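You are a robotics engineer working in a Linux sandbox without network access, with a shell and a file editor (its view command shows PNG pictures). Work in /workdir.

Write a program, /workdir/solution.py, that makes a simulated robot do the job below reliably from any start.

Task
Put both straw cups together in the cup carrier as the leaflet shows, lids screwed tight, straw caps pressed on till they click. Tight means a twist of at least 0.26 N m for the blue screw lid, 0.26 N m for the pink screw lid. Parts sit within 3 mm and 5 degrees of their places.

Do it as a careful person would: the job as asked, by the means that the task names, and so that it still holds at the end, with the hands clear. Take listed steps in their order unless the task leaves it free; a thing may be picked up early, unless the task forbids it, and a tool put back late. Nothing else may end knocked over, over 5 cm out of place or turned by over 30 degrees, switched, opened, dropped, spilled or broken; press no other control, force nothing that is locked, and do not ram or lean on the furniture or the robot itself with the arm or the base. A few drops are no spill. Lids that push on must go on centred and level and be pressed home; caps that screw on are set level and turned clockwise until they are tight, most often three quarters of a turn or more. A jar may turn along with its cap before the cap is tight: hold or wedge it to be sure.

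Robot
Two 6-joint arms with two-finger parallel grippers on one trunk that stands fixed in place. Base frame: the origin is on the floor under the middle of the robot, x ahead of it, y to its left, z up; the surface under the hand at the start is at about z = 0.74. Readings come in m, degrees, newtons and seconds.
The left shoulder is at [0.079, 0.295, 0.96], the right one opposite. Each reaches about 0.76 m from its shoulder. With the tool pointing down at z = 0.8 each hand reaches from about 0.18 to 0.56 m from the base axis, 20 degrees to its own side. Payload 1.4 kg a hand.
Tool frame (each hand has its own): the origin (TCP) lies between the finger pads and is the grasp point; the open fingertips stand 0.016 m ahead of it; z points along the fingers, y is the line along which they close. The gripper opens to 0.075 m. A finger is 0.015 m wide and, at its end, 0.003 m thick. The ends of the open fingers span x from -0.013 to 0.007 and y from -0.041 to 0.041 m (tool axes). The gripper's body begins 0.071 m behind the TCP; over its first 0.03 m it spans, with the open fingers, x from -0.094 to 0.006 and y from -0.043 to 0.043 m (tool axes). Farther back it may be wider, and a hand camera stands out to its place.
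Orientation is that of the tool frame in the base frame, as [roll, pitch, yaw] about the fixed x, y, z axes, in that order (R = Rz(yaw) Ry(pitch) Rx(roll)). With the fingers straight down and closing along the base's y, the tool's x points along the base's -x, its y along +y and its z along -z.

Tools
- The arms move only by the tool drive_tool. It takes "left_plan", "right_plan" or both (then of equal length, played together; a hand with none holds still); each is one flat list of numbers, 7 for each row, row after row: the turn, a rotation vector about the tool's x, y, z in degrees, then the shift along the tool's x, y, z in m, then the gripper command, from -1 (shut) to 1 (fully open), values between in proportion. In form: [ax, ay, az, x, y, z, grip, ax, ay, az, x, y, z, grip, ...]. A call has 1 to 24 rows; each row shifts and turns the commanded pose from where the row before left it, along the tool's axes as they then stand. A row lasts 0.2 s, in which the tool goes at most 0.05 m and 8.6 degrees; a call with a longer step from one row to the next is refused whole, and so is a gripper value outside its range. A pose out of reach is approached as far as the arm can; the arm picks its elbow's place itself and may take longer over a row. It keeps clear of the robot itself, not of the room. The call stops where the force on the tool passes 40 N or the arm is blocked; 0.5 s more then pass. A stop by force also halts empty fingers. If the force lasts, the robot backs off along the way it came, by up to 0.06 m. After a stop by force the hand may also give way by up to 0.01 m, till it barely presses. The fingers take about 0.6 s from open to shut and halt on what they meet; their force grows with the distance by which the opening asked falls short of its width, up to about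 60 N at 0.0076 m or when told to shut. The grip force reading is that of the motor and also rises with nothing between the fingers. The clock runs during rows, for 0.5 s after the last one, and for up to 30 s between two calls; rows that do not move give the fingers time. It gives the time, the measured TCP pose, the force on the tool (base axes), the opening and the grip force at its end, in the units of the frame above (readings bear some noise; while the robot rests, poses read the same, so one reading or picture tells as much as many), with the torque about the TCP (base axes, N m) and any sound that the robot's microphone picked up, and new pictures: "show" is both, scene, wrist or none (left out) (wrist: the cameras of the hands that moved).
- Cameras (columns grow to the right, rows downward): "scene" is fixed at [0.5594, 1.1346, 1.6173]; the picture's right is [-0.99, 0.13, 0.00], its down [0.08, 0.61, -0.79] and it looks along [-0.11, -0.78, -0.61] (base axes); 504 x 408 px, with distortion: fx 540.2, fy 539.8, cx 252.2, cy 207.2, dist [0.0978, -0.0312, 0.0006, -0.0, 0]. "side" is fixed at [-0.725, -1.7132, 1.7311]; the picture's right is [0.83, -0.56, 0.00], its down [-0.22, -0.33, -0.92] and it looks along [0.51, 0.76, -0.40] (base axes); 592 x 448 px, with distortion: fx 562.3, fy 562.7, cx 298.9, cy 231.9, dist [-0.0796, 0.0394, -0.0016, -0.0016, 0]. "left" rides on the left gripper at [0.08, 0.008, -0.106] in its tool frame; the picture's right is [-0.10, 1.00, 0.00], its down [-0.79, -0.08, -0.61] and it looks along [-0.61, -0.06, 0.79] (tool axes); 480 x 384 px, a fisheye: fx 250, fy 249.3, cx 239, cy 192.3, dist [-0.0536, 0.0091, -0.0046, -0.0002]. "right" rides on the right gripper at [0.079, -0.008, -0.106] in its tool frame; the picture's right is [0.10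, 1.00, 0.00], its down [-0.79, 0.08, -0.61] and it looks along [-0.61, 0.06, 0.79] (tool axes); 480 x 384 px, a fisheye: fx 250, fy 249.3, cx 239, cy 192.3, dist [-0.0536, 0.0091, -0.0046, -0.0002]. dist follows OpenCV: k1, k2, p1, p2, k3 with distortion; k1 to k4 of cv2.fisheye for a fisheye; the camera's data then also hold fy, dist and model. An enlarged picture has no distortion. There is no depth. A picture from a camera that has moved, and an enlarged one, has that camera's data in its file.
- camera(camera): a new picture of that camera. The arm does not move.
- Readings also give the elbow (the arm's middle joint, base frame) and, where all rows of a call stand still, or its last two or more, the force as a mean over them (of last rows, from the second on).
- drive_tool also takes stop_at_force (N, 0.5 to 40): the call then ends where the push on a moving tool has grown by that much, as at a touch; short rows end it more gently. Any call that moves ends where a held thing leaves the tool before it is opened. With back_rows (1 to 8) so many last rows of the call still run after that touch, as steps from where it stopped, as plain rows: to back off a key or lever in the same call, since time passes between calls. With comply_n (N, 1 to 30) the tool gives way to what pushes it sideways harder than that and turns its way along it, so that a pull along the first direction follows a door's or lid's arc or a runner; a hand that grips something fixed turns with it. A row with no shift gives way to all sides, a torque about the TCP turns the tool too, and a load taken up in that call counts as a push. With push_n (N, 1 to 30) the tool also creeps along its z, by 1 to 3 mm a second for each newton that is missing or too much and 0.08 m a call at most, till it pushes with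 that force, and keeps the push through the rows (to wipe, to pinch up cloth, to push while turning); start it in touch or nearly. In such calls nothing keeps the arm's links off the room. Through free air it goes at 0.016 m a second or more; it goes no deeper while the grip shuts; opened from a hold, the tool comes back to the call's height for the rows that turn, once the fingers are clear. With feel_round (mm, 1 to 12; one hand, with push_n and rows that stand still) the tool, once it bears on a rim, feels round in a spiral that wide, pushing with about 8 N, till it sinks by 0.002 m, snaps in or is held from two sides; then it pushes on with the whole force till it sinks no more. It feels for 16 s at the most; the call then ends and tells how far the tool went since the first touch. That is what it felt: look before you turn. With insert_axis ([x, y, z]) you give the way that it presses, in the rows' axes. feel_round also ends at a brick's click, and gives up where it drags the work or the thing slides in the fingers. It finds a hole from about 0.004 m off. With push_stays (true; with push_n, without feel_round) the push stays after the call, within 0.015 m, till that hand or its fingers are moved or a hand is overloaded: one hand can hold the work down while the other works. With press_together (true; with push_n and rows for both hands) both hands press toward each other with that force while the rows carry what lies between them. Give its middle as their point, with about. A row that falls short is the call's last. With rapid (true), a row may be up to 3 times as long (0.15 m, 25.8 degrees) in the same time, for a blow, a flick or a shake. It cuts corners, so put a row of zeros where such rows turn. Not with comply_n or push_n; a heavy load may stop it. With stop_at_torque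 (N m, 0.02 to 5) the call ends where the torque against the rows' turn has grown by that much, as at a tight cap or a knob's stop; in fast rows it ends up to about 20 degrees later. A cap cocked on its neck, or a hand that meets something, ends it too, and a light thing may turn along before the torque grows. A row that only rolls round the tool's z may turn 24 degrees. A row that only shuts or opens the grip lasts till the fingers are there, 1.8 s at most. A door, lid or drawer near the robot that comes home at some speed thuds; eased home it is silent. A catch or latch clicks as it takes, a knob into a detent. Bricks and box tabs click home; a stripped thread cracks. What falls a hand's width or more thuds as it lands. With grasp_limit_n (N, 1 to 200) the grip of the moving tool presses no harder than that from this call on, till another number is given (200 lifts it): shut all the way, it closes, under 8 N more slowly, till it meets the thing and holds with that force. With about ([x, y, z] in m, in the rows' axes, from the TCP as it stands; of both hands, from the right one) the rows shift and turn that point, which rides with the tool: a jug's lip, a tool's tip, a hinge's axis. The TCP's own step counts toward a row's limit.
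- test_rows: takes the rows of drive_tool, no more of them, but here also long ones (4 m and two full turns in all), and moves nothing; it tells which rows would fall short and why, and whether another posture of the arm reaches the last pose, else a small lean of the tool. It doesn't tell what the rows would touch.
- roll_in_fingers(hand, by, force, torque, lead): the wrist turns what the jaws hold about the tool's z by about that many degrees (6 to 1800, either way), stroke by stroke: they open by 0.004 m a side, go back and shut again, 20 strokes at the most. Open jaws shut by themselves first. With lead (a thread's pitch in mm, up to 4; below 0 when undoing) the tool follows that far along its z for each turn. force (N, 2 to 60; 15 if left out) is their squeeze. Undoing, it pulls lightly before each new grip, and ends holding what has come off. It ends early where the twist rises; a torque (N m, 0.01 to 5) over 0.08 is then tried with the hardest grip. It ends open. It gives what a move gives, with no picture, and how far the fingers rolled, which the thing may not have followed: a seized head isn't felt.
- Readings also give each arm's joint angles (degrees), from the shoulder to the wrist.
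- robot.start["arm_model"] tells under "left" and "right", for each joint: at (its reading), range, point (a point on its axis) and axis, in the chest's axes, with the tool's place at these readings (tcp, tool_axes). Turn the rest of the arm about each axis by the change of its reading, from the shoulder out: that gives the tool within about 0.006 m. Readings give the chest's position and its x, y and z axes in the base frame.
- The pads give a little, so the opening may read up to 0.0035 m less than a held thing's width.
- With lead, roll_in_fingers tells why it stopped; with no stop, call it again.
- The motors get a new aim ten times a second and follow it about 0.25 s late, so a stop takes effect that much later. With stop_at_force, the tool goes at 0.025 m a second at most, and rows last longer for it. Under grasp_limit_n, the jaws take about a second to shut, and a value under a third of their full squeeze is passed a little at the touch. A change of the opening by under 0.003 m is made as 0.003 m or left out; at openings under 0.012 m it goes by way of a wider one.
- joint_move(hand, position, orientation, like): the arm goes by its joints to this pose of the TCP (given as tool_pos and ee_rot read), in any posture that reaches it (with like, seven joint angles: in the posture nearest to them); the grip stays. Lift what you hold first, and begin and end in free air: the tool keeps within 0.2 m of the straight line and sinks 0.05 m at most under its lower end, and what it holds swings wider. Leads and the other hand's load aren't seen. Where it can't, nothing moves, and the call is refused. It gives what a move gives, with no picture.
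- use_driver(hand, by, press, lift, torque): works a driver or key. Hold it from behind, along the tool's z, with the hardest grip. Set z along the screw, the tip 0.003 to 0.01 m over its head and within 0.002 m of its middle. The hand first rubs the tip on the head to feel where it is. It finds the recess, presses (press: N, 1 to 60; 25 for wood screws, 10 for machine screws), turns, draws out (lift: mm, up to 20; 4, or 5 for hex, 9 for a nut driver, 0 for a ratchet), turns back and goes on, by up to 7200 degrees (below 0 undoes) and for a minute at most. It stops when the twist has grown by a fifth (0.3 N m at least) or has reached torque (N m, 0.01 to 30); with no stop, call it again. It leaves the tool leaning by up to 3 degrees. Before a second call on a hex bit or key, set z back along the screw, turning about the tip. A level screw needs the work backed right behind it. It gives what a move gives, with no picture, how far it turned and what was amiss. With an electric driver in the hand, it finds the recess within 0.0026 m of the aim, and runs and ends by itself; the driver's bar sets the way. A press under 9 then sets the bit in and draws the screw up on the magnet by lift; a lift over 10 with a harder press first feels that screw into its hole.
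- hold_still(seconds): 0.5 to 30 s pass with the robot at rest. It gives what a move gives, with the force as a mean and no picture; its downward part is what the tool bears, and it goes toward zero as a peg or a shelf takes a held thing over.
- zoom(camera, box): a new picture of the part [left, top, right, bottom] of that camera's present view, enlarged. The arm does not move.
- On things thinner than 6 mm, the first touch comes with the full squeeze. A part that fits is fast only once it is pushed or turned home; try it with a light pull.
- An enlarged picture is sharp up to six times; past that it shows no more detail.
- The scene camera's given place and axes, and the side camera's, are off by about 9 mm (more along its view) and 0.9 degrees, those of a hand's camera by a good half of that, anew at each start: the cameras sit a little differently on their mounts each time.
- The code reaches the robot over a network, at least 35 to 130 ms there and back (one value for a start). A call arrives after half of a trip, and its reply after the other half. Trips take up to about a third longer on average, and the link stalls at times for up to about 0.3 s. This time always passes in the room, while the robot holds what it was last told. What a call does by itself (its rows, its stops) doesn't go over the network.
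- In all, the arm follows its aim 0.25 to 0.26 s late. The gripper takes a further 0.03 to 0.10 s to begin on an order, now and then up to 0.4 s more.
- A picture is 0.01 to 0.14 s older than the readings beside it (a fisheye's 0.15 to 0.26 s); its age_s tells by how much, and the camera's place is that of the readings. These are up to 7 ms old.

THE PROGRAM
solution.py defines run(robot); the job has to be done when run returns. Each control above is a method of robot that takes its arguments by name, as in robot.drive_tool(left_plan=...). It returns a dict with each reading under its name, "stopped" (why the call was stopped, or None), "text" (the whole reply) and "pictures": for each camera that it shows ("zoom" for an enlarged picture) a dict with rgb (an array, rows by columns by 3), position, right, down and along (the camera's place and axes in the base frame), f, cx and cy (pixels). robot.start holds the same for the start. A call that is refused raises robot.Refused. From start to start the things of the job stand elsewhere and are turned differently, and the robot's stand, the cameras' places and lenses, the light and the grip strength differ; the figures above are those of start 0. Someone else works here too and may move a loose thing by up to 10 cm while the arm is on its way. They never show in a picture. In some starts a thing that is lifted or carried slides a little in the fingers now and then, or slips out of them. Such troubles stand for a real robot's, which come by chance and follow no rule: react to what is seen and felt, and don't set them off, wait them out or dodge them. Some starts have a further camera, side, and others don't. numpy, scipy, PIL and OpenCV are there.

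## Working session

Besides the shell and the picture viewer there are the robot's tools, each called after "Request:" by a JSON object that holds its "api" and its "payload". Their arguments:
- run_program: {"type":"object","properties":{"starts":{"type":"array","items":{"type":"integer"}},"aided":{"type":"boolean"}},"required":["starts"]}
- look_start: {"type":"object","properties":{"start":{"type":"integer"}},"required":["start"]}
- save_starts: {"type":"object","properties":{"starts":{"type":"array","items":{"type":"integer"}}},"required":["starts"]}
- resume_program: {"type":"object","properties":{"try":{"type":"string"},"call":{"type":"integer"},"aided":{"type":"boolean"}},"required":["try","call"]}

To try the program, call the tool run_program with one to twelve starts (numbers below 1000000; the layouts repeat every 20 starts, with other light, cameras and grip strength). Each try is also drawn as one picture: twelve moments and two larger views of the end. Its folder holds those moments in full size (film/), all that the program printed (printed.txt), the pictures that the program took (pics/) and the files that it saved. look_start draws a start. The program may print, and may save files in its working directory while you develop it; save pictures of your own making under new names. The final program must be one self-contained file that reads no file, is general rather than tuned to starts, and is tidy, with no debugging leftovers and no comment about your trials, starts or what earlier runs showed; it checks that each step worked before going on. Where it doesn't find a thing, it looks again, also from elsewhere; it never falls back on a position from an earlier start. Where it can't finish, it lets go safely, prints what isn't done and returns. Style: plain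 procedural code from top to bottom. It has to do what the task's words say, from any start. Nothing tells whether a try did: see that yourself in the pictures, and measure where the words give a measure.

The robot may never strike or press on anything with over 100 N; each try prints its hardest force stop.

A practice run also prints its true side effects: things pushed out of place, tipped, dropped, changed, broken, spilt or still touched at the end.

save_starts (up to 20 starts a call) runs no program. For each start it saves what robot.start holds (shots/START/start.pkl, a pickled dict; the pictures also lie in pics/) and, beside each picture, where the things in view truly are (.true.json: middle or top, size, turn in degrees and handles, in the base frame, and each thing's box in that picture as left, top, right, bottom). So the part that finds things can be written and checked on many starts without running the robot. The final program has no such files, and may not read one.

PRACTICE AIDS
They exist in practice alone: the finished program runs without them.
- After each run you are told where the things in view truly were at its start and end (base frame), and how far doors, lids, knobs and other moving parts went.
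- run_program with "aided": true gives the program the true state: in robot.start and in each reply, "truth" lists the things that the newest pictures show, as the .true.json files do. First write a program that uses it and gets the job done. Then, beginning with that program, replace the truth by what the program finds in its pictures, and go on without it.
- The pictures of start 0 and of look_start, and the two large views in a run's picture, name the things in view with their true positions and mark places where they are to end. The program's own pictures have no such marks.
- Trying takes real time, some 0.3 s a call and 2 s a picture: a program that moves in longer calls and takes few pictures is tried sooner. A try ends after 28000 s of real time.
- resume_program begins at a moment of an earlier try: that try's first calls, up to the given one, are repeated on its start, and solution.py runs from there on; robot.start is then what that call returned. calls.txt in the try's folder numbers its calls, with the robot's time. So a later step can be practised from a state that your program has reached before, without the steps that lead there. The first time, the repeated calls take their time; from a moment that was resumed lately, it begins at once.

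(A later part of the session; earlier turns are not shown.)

View /workdir/v/z.png

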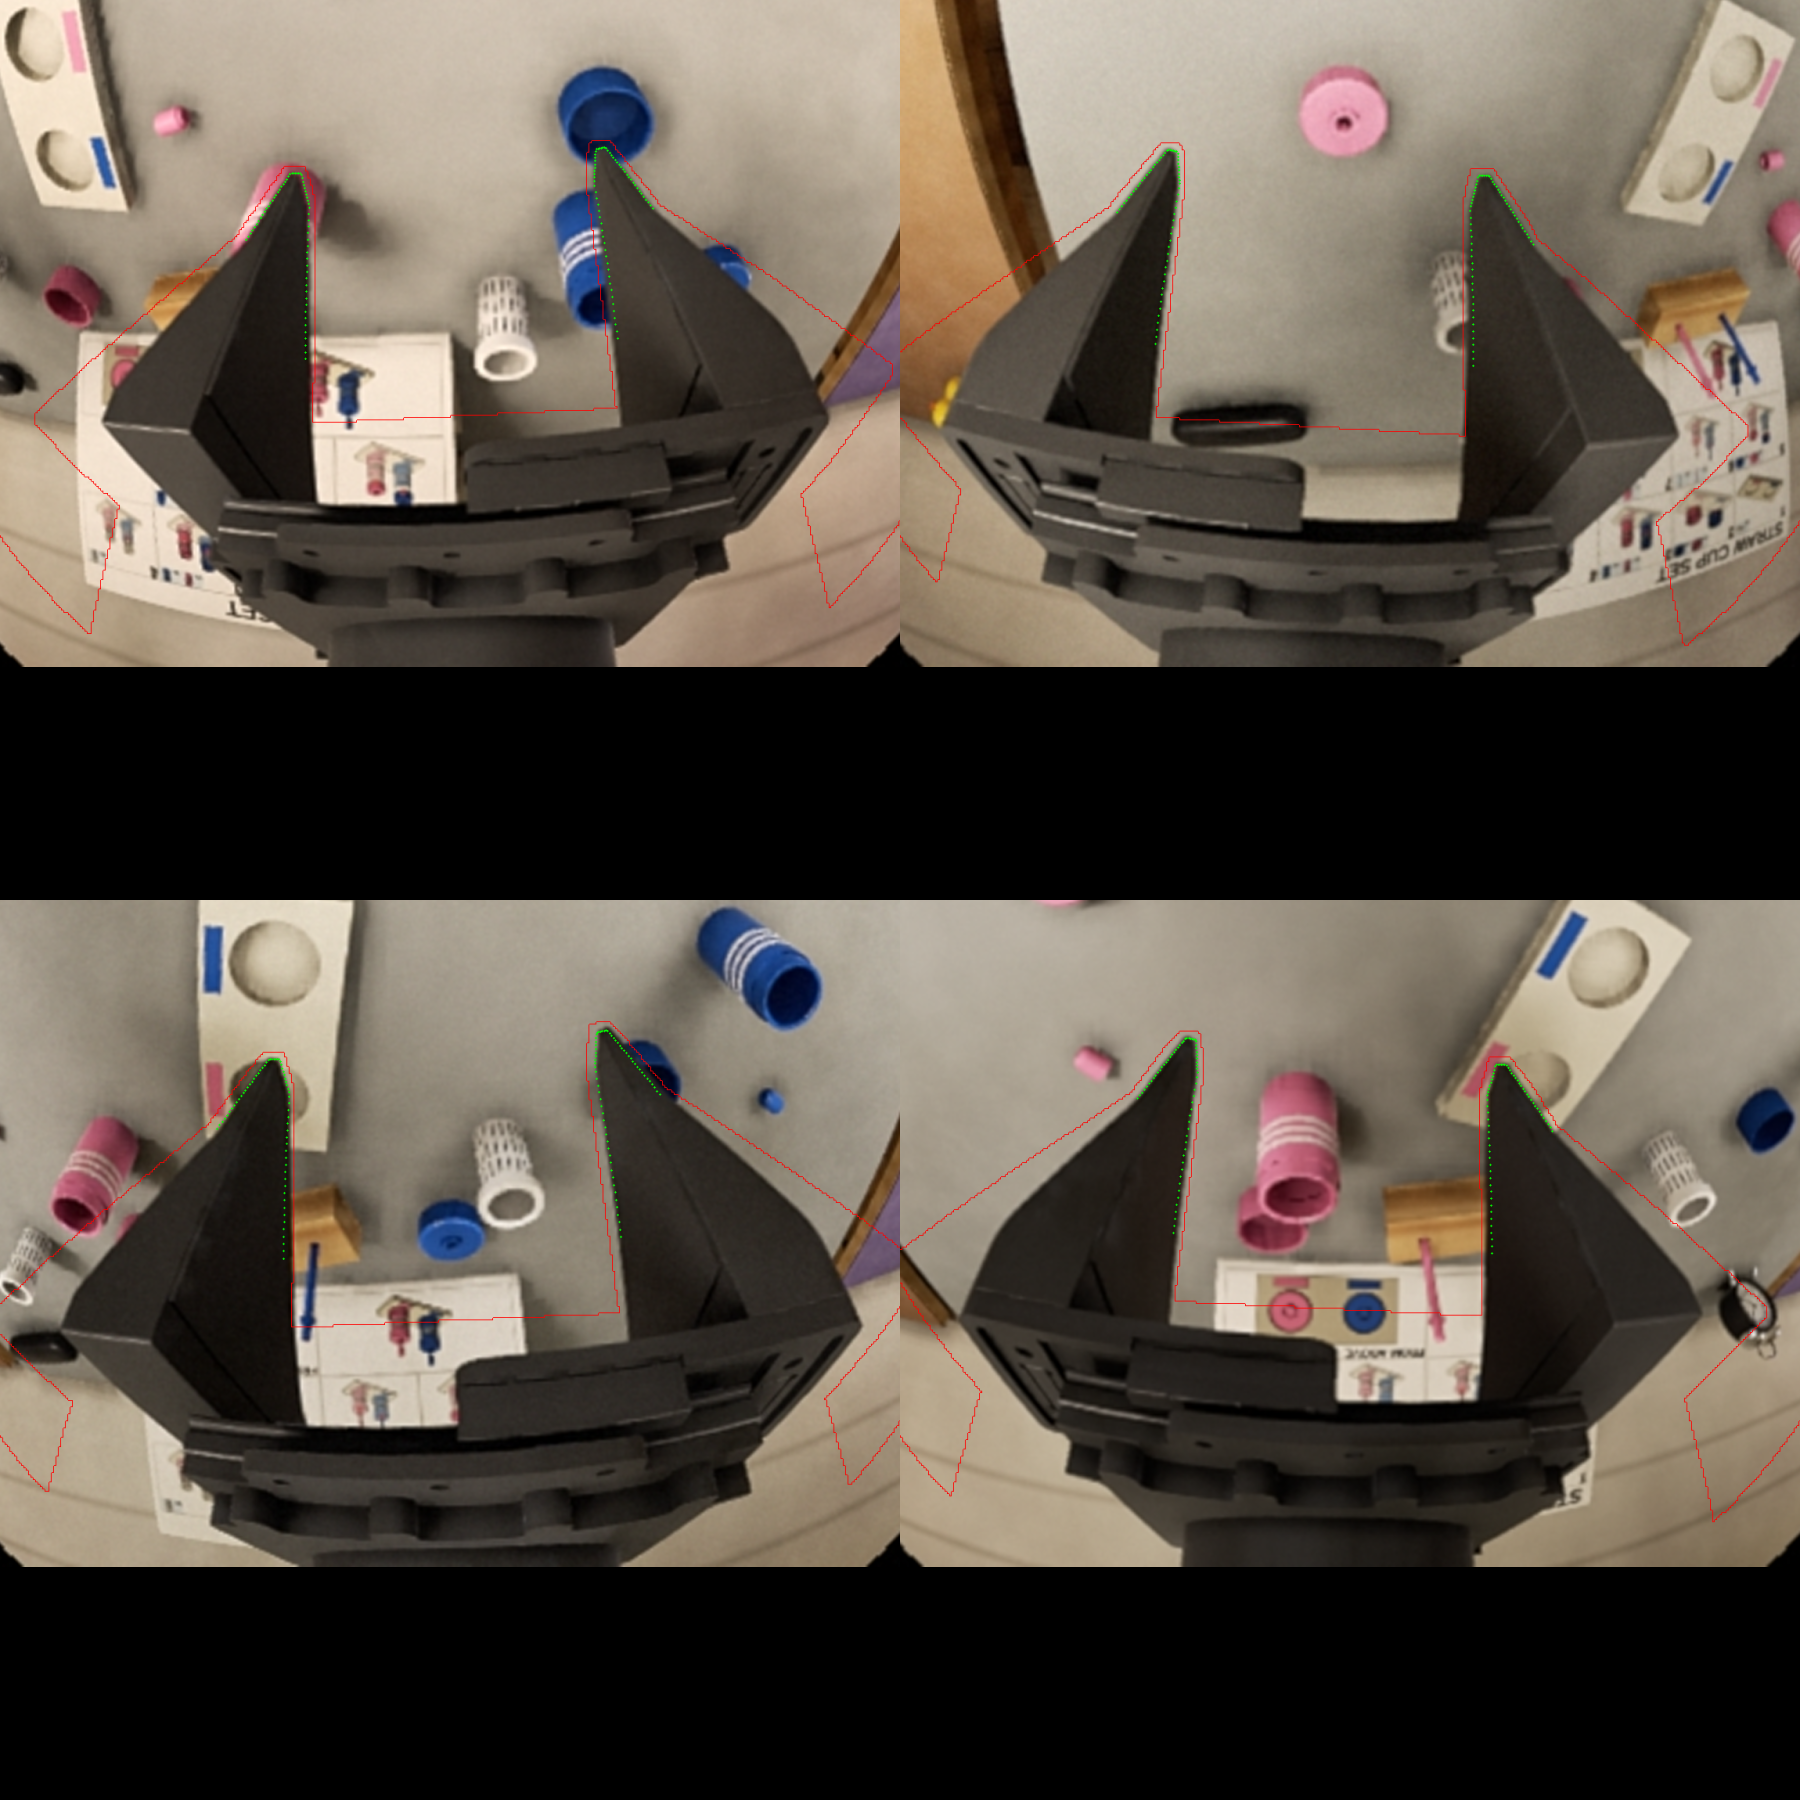

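```bash
cd /workdir && ls -la . src dev runs v && cat src/a_base.py
```

```text
.:
total 76
drwxr-xr-x  9 agent agent  4096 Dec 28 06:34 .
drwxr-xr-x 22 root  root   4096 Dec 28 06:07 ..
-rw-r--r--  1 agent agent 26418 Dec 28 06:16 all.txt
drwxr-xr-x  2 agent agent  4096 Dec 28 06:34 dev
drwxr-xr-x  2 agent agent  4096 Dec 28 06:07 pics
drwxr-xr-x  5 agent agent  4096 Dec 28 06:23 runs
drwxr-xr-x 22 agent agent  4096 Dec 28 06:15 shots
-rw-r--r--  1 agent agent  5086 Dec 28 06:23 solution.py
drwxr-xr-x  2 agent agent  4096 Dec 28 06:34 src
drwxr-xr-x  3 agent agent  4096 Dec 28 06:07 start0
drwxr-xr-x  2 agent agent  4096 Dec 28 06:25 v

dev:
total 227104
drwxr-xr-x 2 agent agent      4096 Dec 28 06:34 .
drwxr-xr-x 9 agent agent      4096 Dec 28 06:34 ..
-rw-r--r-- 1 agent agent 145320651 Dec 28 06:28 ba.pkl
-rw-r--r-- 1 agent agent       724 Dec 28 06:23 cam.py
-rw-r--r-- 1 agent agent      1419 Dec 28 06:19 e1.py
-rw-r--r-- 1 agent agent      2549 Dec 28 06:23 e2.py
-rw-r--r-- 1 agent agent      8215 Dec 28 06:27 fit0.py
-rw-r--r-- 1 agent agent      1813 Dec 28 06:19 kin.py
-rw-r--r-- 1 agent agent      1972 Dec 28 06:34 load.py
-rw-r--r-- 1 agent agent       717 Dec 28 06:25 mont.py
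-rw-r--r-- 1 agent agent  87148574 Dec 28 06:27 stops.pkl
-rw-r--r-- 1 agent agent       402 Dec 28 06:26 t1.py
-rw-r--r-- 1 agent agent       894 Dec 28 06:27 t2.py
-rw-r--r-- 1 agent agent      2990 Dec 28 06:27 t3.py
-rw-r--r-- 1 agent agent      1440 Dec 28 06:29 t4.py
-rw-r--r-- 1 agent agent       679 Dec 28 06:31 t5.py
-rw-r--r-- 1 agent agent      1465 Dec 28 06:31 t6.py
-rw-r--r-- 1 agent agent       663 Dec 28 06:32 t7.py
-rw-r--r-- 1 agent agent       880 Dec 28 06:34 t8.py

runs:
total 20
drwxr-xr-x 5 agent agent 4096 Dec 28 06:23 .
drwxr-xr-x 9 agent agent 4096 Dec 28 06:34 ..
drwxr-xr-x 4 agent agent 4096 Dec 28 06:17 002_start5
drwxr-xr-x 4 agent agent 4096 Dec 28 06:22 003_start5
drwxr-xr-x 4 agent agent 4096 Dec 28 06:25 004_start5

src:
total 36
drwxr-xr-x 2 agent agent  4096 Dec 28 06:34 .
drwxr-xr-x 9 agent agent  4096 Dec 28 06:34 ..
-rw-r--r-- 1 agent agent  7818 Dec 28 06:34 a_base.py
-rw-r--r-- 1 agent agent 18992 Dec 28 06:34 b_vision.py

v:
total 13744
drwxr-xr-x 2 agent agent    4096 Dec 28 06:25 .
drwxr-xr-x 9 agent agent    4096 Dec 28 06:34 ..
-rw-r--r-- 1 agent agent  165593 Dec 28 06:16 layouts.png
-rw-r--r-- 1 agent agent 1962874 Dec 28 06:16 scenes0.png
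-rw-r--r-- 1 agent agent 2011089 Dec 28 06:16 scenes1.png
-rw-r--r-- 1 agent agent 1954536 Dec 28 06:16 scenes2.png
-rw-r--r-- 1 agent agent 1953292 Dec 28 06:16 scenes3.png
-rw-r--r-- 1 agent agent 2616495 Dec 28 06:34 z.png
-rw-r--r-- 1 agent agent 3388540 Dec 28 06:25 z2.png
"""Put two straw cups together in their carrier.

The hand cameras find the parts by fitting their known outlines. The same fit tells where
each hand truly is, so the arms' errors are learnt on the way. Lengths are in metres (shape
tables in millimetres), angles in degrees unless a rotation vector holds them.
"""
import cv2
import numpy as np
from scipy.spatial.transform import Rotation

TABLE = 0.74
UP = np.array([0.0, 0.0, 1.0])
HANDS = ("left", "right")
COLOURS = ("blue", "pink")

things = {}
arms = {}
fixes = []


class Trouble(Exception):
    """A step did not work out."""


# ---------------------------------------------------------------- geometry

def rot(vector):
    return cv2.Rodrigues(np.asarray(vector, float))[0]


def rotvec(R):
    return Rotation.from_matrix(R).as_rotvec()


def about(axis, degrees):
    return rot(np.radians(degrees) * np.eye(3)["xyz".index(axis)])


def unit(v):
    return v / (np.linalg.norm(v, axis=-1, keepdims=True) + 1e-12)


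def skew(v):
    return np.array([[0, -v[2], v[1]], [v[2], 0, -v[0]], [-v[1], v[0], 0]])


def angle(a, b):
    return np.degrees(np.arccos(np.clip(unit(a) @ unit(b), -1, 1)))


def swing(a, b):
    """The shortest turn that takes direction a to direction b."""
    return rot(unit(np.cross(a, b)) * np.radians(angle(a, b)))


def compose(a, b):
    return a[0] + a[1] @ b[0], a[1] @ b[1]


def inverse(a):
    return -a[1].T @ a[0], a[1].T


def shifted(pose, by):
    return pose[0] + by, pose[1]


def twisted(pose, twist):
    return pose[0] + twist[3:], rot(twist[:3]) @ pose[1]


def twist_between(a, b):
    return np.r_[rotvec(b[1] @ a[1].T), b[0] - a[0]]


# ---------------------------------------------------------------- the arms' kinematics

SIDE = {"left": 1, "right": -1}
FINGERS_DOWN = np.diag([-1.0, 1.0, -1.0])
WRIST_TO_TCP = np.array([-0.044, 0.0, -0.1663])
JOINT_LOW = np.array([-140.0, -88, 2, -88, -88, -118])
JOINT_HIGH = np.array([140.0, 118, 175, 88, 88, 118])


def arm_base(hand):
    return np.array([0.06, 0.3 * SIDE[hand], 0.96])


def joints_read(reply, hand):
    """The six joint angles, with the signs that chain() uses for both arms."""
    q, s = reply[hand + "_joint angles"], SIDE[hand]
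    return np.array([-s * q[0], q[1], q[3], q[4], s * (q[5] - 90), s * q[6]])


def chain(hand, q):
    """A point on each joint's axis, the axes, and the tool's pose."""
    base = arm_base(hand)
    R1 = about("z", q[0])
    shoulder = base + 0.02 * R1[:, 0]
    elbow = shoulder + 0.264 * (R1 @ about("y", q[1]))[:, 2]
    forearm_end = elbow + R1 @ about("y", q[1] + q[2] - 90) @ [0.245, 0, 0.06]
    R4 = R1 @ about("y", q[1] + q[2] + q[3] - 180)
    wrist = forearm_end - 0.074 * R4[:, 2]
    R6 = R4 @ about("x", q[4]) @ about("z", q[5])
    points = np.array([base, shoulder, elbow, forearm_end, wrist, wrist])
    axes = np.array([UP, R1[:, 1], R1[:, 1], R1[:, 1], R4[:, 0], R6[:, 2]])
    return points, axes, (wrist + R6 @ WRIST_TO_TCP, R6 @ FINGERS_DOWN)


def tool_at(hand, q):
    return chain(hand, q)[2]


def jacobian(hand, q):
    points, axes, (tcp, _) = chain(hand, q)
    return np.vstack([axes.T, np.cross(axes, tcp - points).T])


def joints_for(hand, pose):
    """The joint angles for a tool pose; out of reach, the elbow's is beyond its range."""
    G = pose[1] @ FINGERS_DOWN
    w = pose[0] - G @ WRIST_TO_TCP - arm_base(hand)
    turn = np.degrees(np.arctan2(w[1], w[0]))
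    M = about("z", -turn) @ G
    pitch = np.arctan2(M[0, 2], M[2, 2])
    lean, roll = -np.arcsin(np.clip(M[1, 2], -1, 1)), np.arctan2(M[1, 0], M[1, 1])
    out, up = np.hypot(w[0], w[1]) - 0.02 + 0.074 * np.sin(pitch), w[2] + 0.074 * np.cos(pitch)
    span, upper, fore = np.hypot(out, up), 0.264, np.hypot(0.245, 0.06)
    bend = np.arccos(np.clip((span ** 2 - upper ** 2 - fore ** 2) / (2 * upper * fore), -1, 1))
    lift = np.arctan2(out, up) - np.arctan2(fore * np.sin(bend), upper + fore * np.cos(bend))
    lift, bend, pitch, lean, roll = np.degrees([lift, bend, pitch, lean, roll])
    elbow = bend + 13.76
    q = np.array([turn, lift, elbow, pitch - lift - elbow + 180, lean, roll])
    if span > upper + fore:
        q[2] = 1 - 1000 * (span - upper - fore)
    return q


def joint_room(q):
    """Degrees to the nearest joint limit; a nearly straight elbow counts as one."""
    return min((q - JOINT_LOW).min(), (JOINT_HIGH - q).min(), (q[2] - 24) / 2)


# ---------------------------------------------------------------- where the hands truly are
# The true pose differs from the read one by a twist. That twist is a Gaussian process over
# the postures: offsets and slow drifts of the joints, their play, and errors of the mounts.

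JOINT_OFFSET = np.radians([1.0, 1.0, 1.2, 2.0, 2.0, 3.0])
JOINT_DRIFT = np.radians([0.3, 0.4, 0.4, 0.5, 0.5, 0.5])
JOINT_PLAY = np.radians([0.15, 0.12, 0.12, 0.2, 0.2, 0.25])
MOUNT_ERROR = np.r_[np.radians([0.7, 0.7, 0.7]), 0.003, 0.003, 0.003]
TOOL_ERROR = np.r_[np.radians([0.7, 0.7, 0.7]), 0.001, 0.001, 0.001]
LOOSE_ERROR = np.r_[np.radians([0.3, 0.3, 0.3]), 0.001, 0.001, 0.001]
MAP_ERROR = np.r_[0, 0, np.radians(3), 0.02, 0.02, 0.005]


def posture(hand, q):
    """What the error process needs to know about a posture."""
    tcp, R = tool_at(hand, q)

    def lever(point):
        return np.block([[np.eye(3), np.zeros((3, 3))], [-skew(tcp - point), np.eye(3)]])

    J = jacobian(hand, q)
    fixed = np.hstack([J * JOINT_OFFSET, lever(arm_base(hand)) * MOUNT_ERROR,
                       np.kron(np.eye(2), R) * TOOL_ERROR])
    return dict(hand=hand, q=q, J=J, fixed=fixed, map=lever([0.45, 0, TABLE]) * MAP_ERROR,
                travel=arms[hand]["travel"] + abs(q - arms[hand]["q"]))


def covariance(rows, columns):
    def stack(postures, key):
        return np.array([p[key] for p in postures])

    def outer(key, weight=None):
        a, b = stack(rows, key), stack(columns, key)
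        if weight is None:
            return np.einsum("aik,bjk->aibj", a, b)
        return np.einsum("aik,abk,bjk->aibj", a, weight, b)

    apart = stack(rows, "q")[:, None] - stack(columns, "q")
    near = np.exp(-0.5 * ((apart / 45) ** 2).sum(2))
    moved = abs(stack(rows, "travel")[:, None] - stack(columns, "travel"))
    joints = near[..., None] * JOINT_DRIFT ** 2 + np.exp(-moved / 6) * JOINT_PLAY ** 2
    own = outer("fixed") + outer("J", joints) + np.einsum("ab,ij->aibj", near, np.diag(LOOSE_ERROR ** 2))
    same = stack(rows, "hand")[:, None] == stack(columns, "hand")
    return (own * same[:, None, :, None] + outer("map")).reshape(6 * len(rows), -1)


def learn(hand, q, information, evidence):
    """Take in what a picture told about the twist at these joint angles."""
    fixes.append(dict(posture(hand, q), information=information, evidence=evidence))
    del fixes[:-80]
    n = len(fixes)
    known = np.zeros((6 * n, 6 * n))
    for i, fix in enumerate(fixes):
        known[6 * i:6 * i + 6, 6 * i:6 * i + 6] = fix["information"]
    gain = np.linalg.inv(np.eye(6 * n) + known @ covariance(fixes, fixes))
    arms["weights"] = gain @ np.concatenate([fix["evidence"] for fix in fixes])
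    arms["certainty"] = gain @ known


def error_at(hand, q):
    """The expected twist from the read pose to the true one, and its covariance."""
    here = [posture(hand, q)]
    prior = covariance(here, here)
    if not fixes:
        return np.zeros(6), prior
    link = covariance(here, fixes)
    return link @ arms["weights"], prior - link @ arms["certainty"] @ link.T


def true_pose(hand, q=None):
    q = arms[hand]["q"] if q is None else q
    return twisted(tool_at(hand, q), error_at(hand, q)[0])


def true_joints(hand, pose):
    """The joint readings at which the tool truly has this pose."""
    q = joints_for(hand, pose)
    for _ in range(2):
        q = joints_for(hand, twisted(pose, -error_at(hand, q)[0]))
    return q
```

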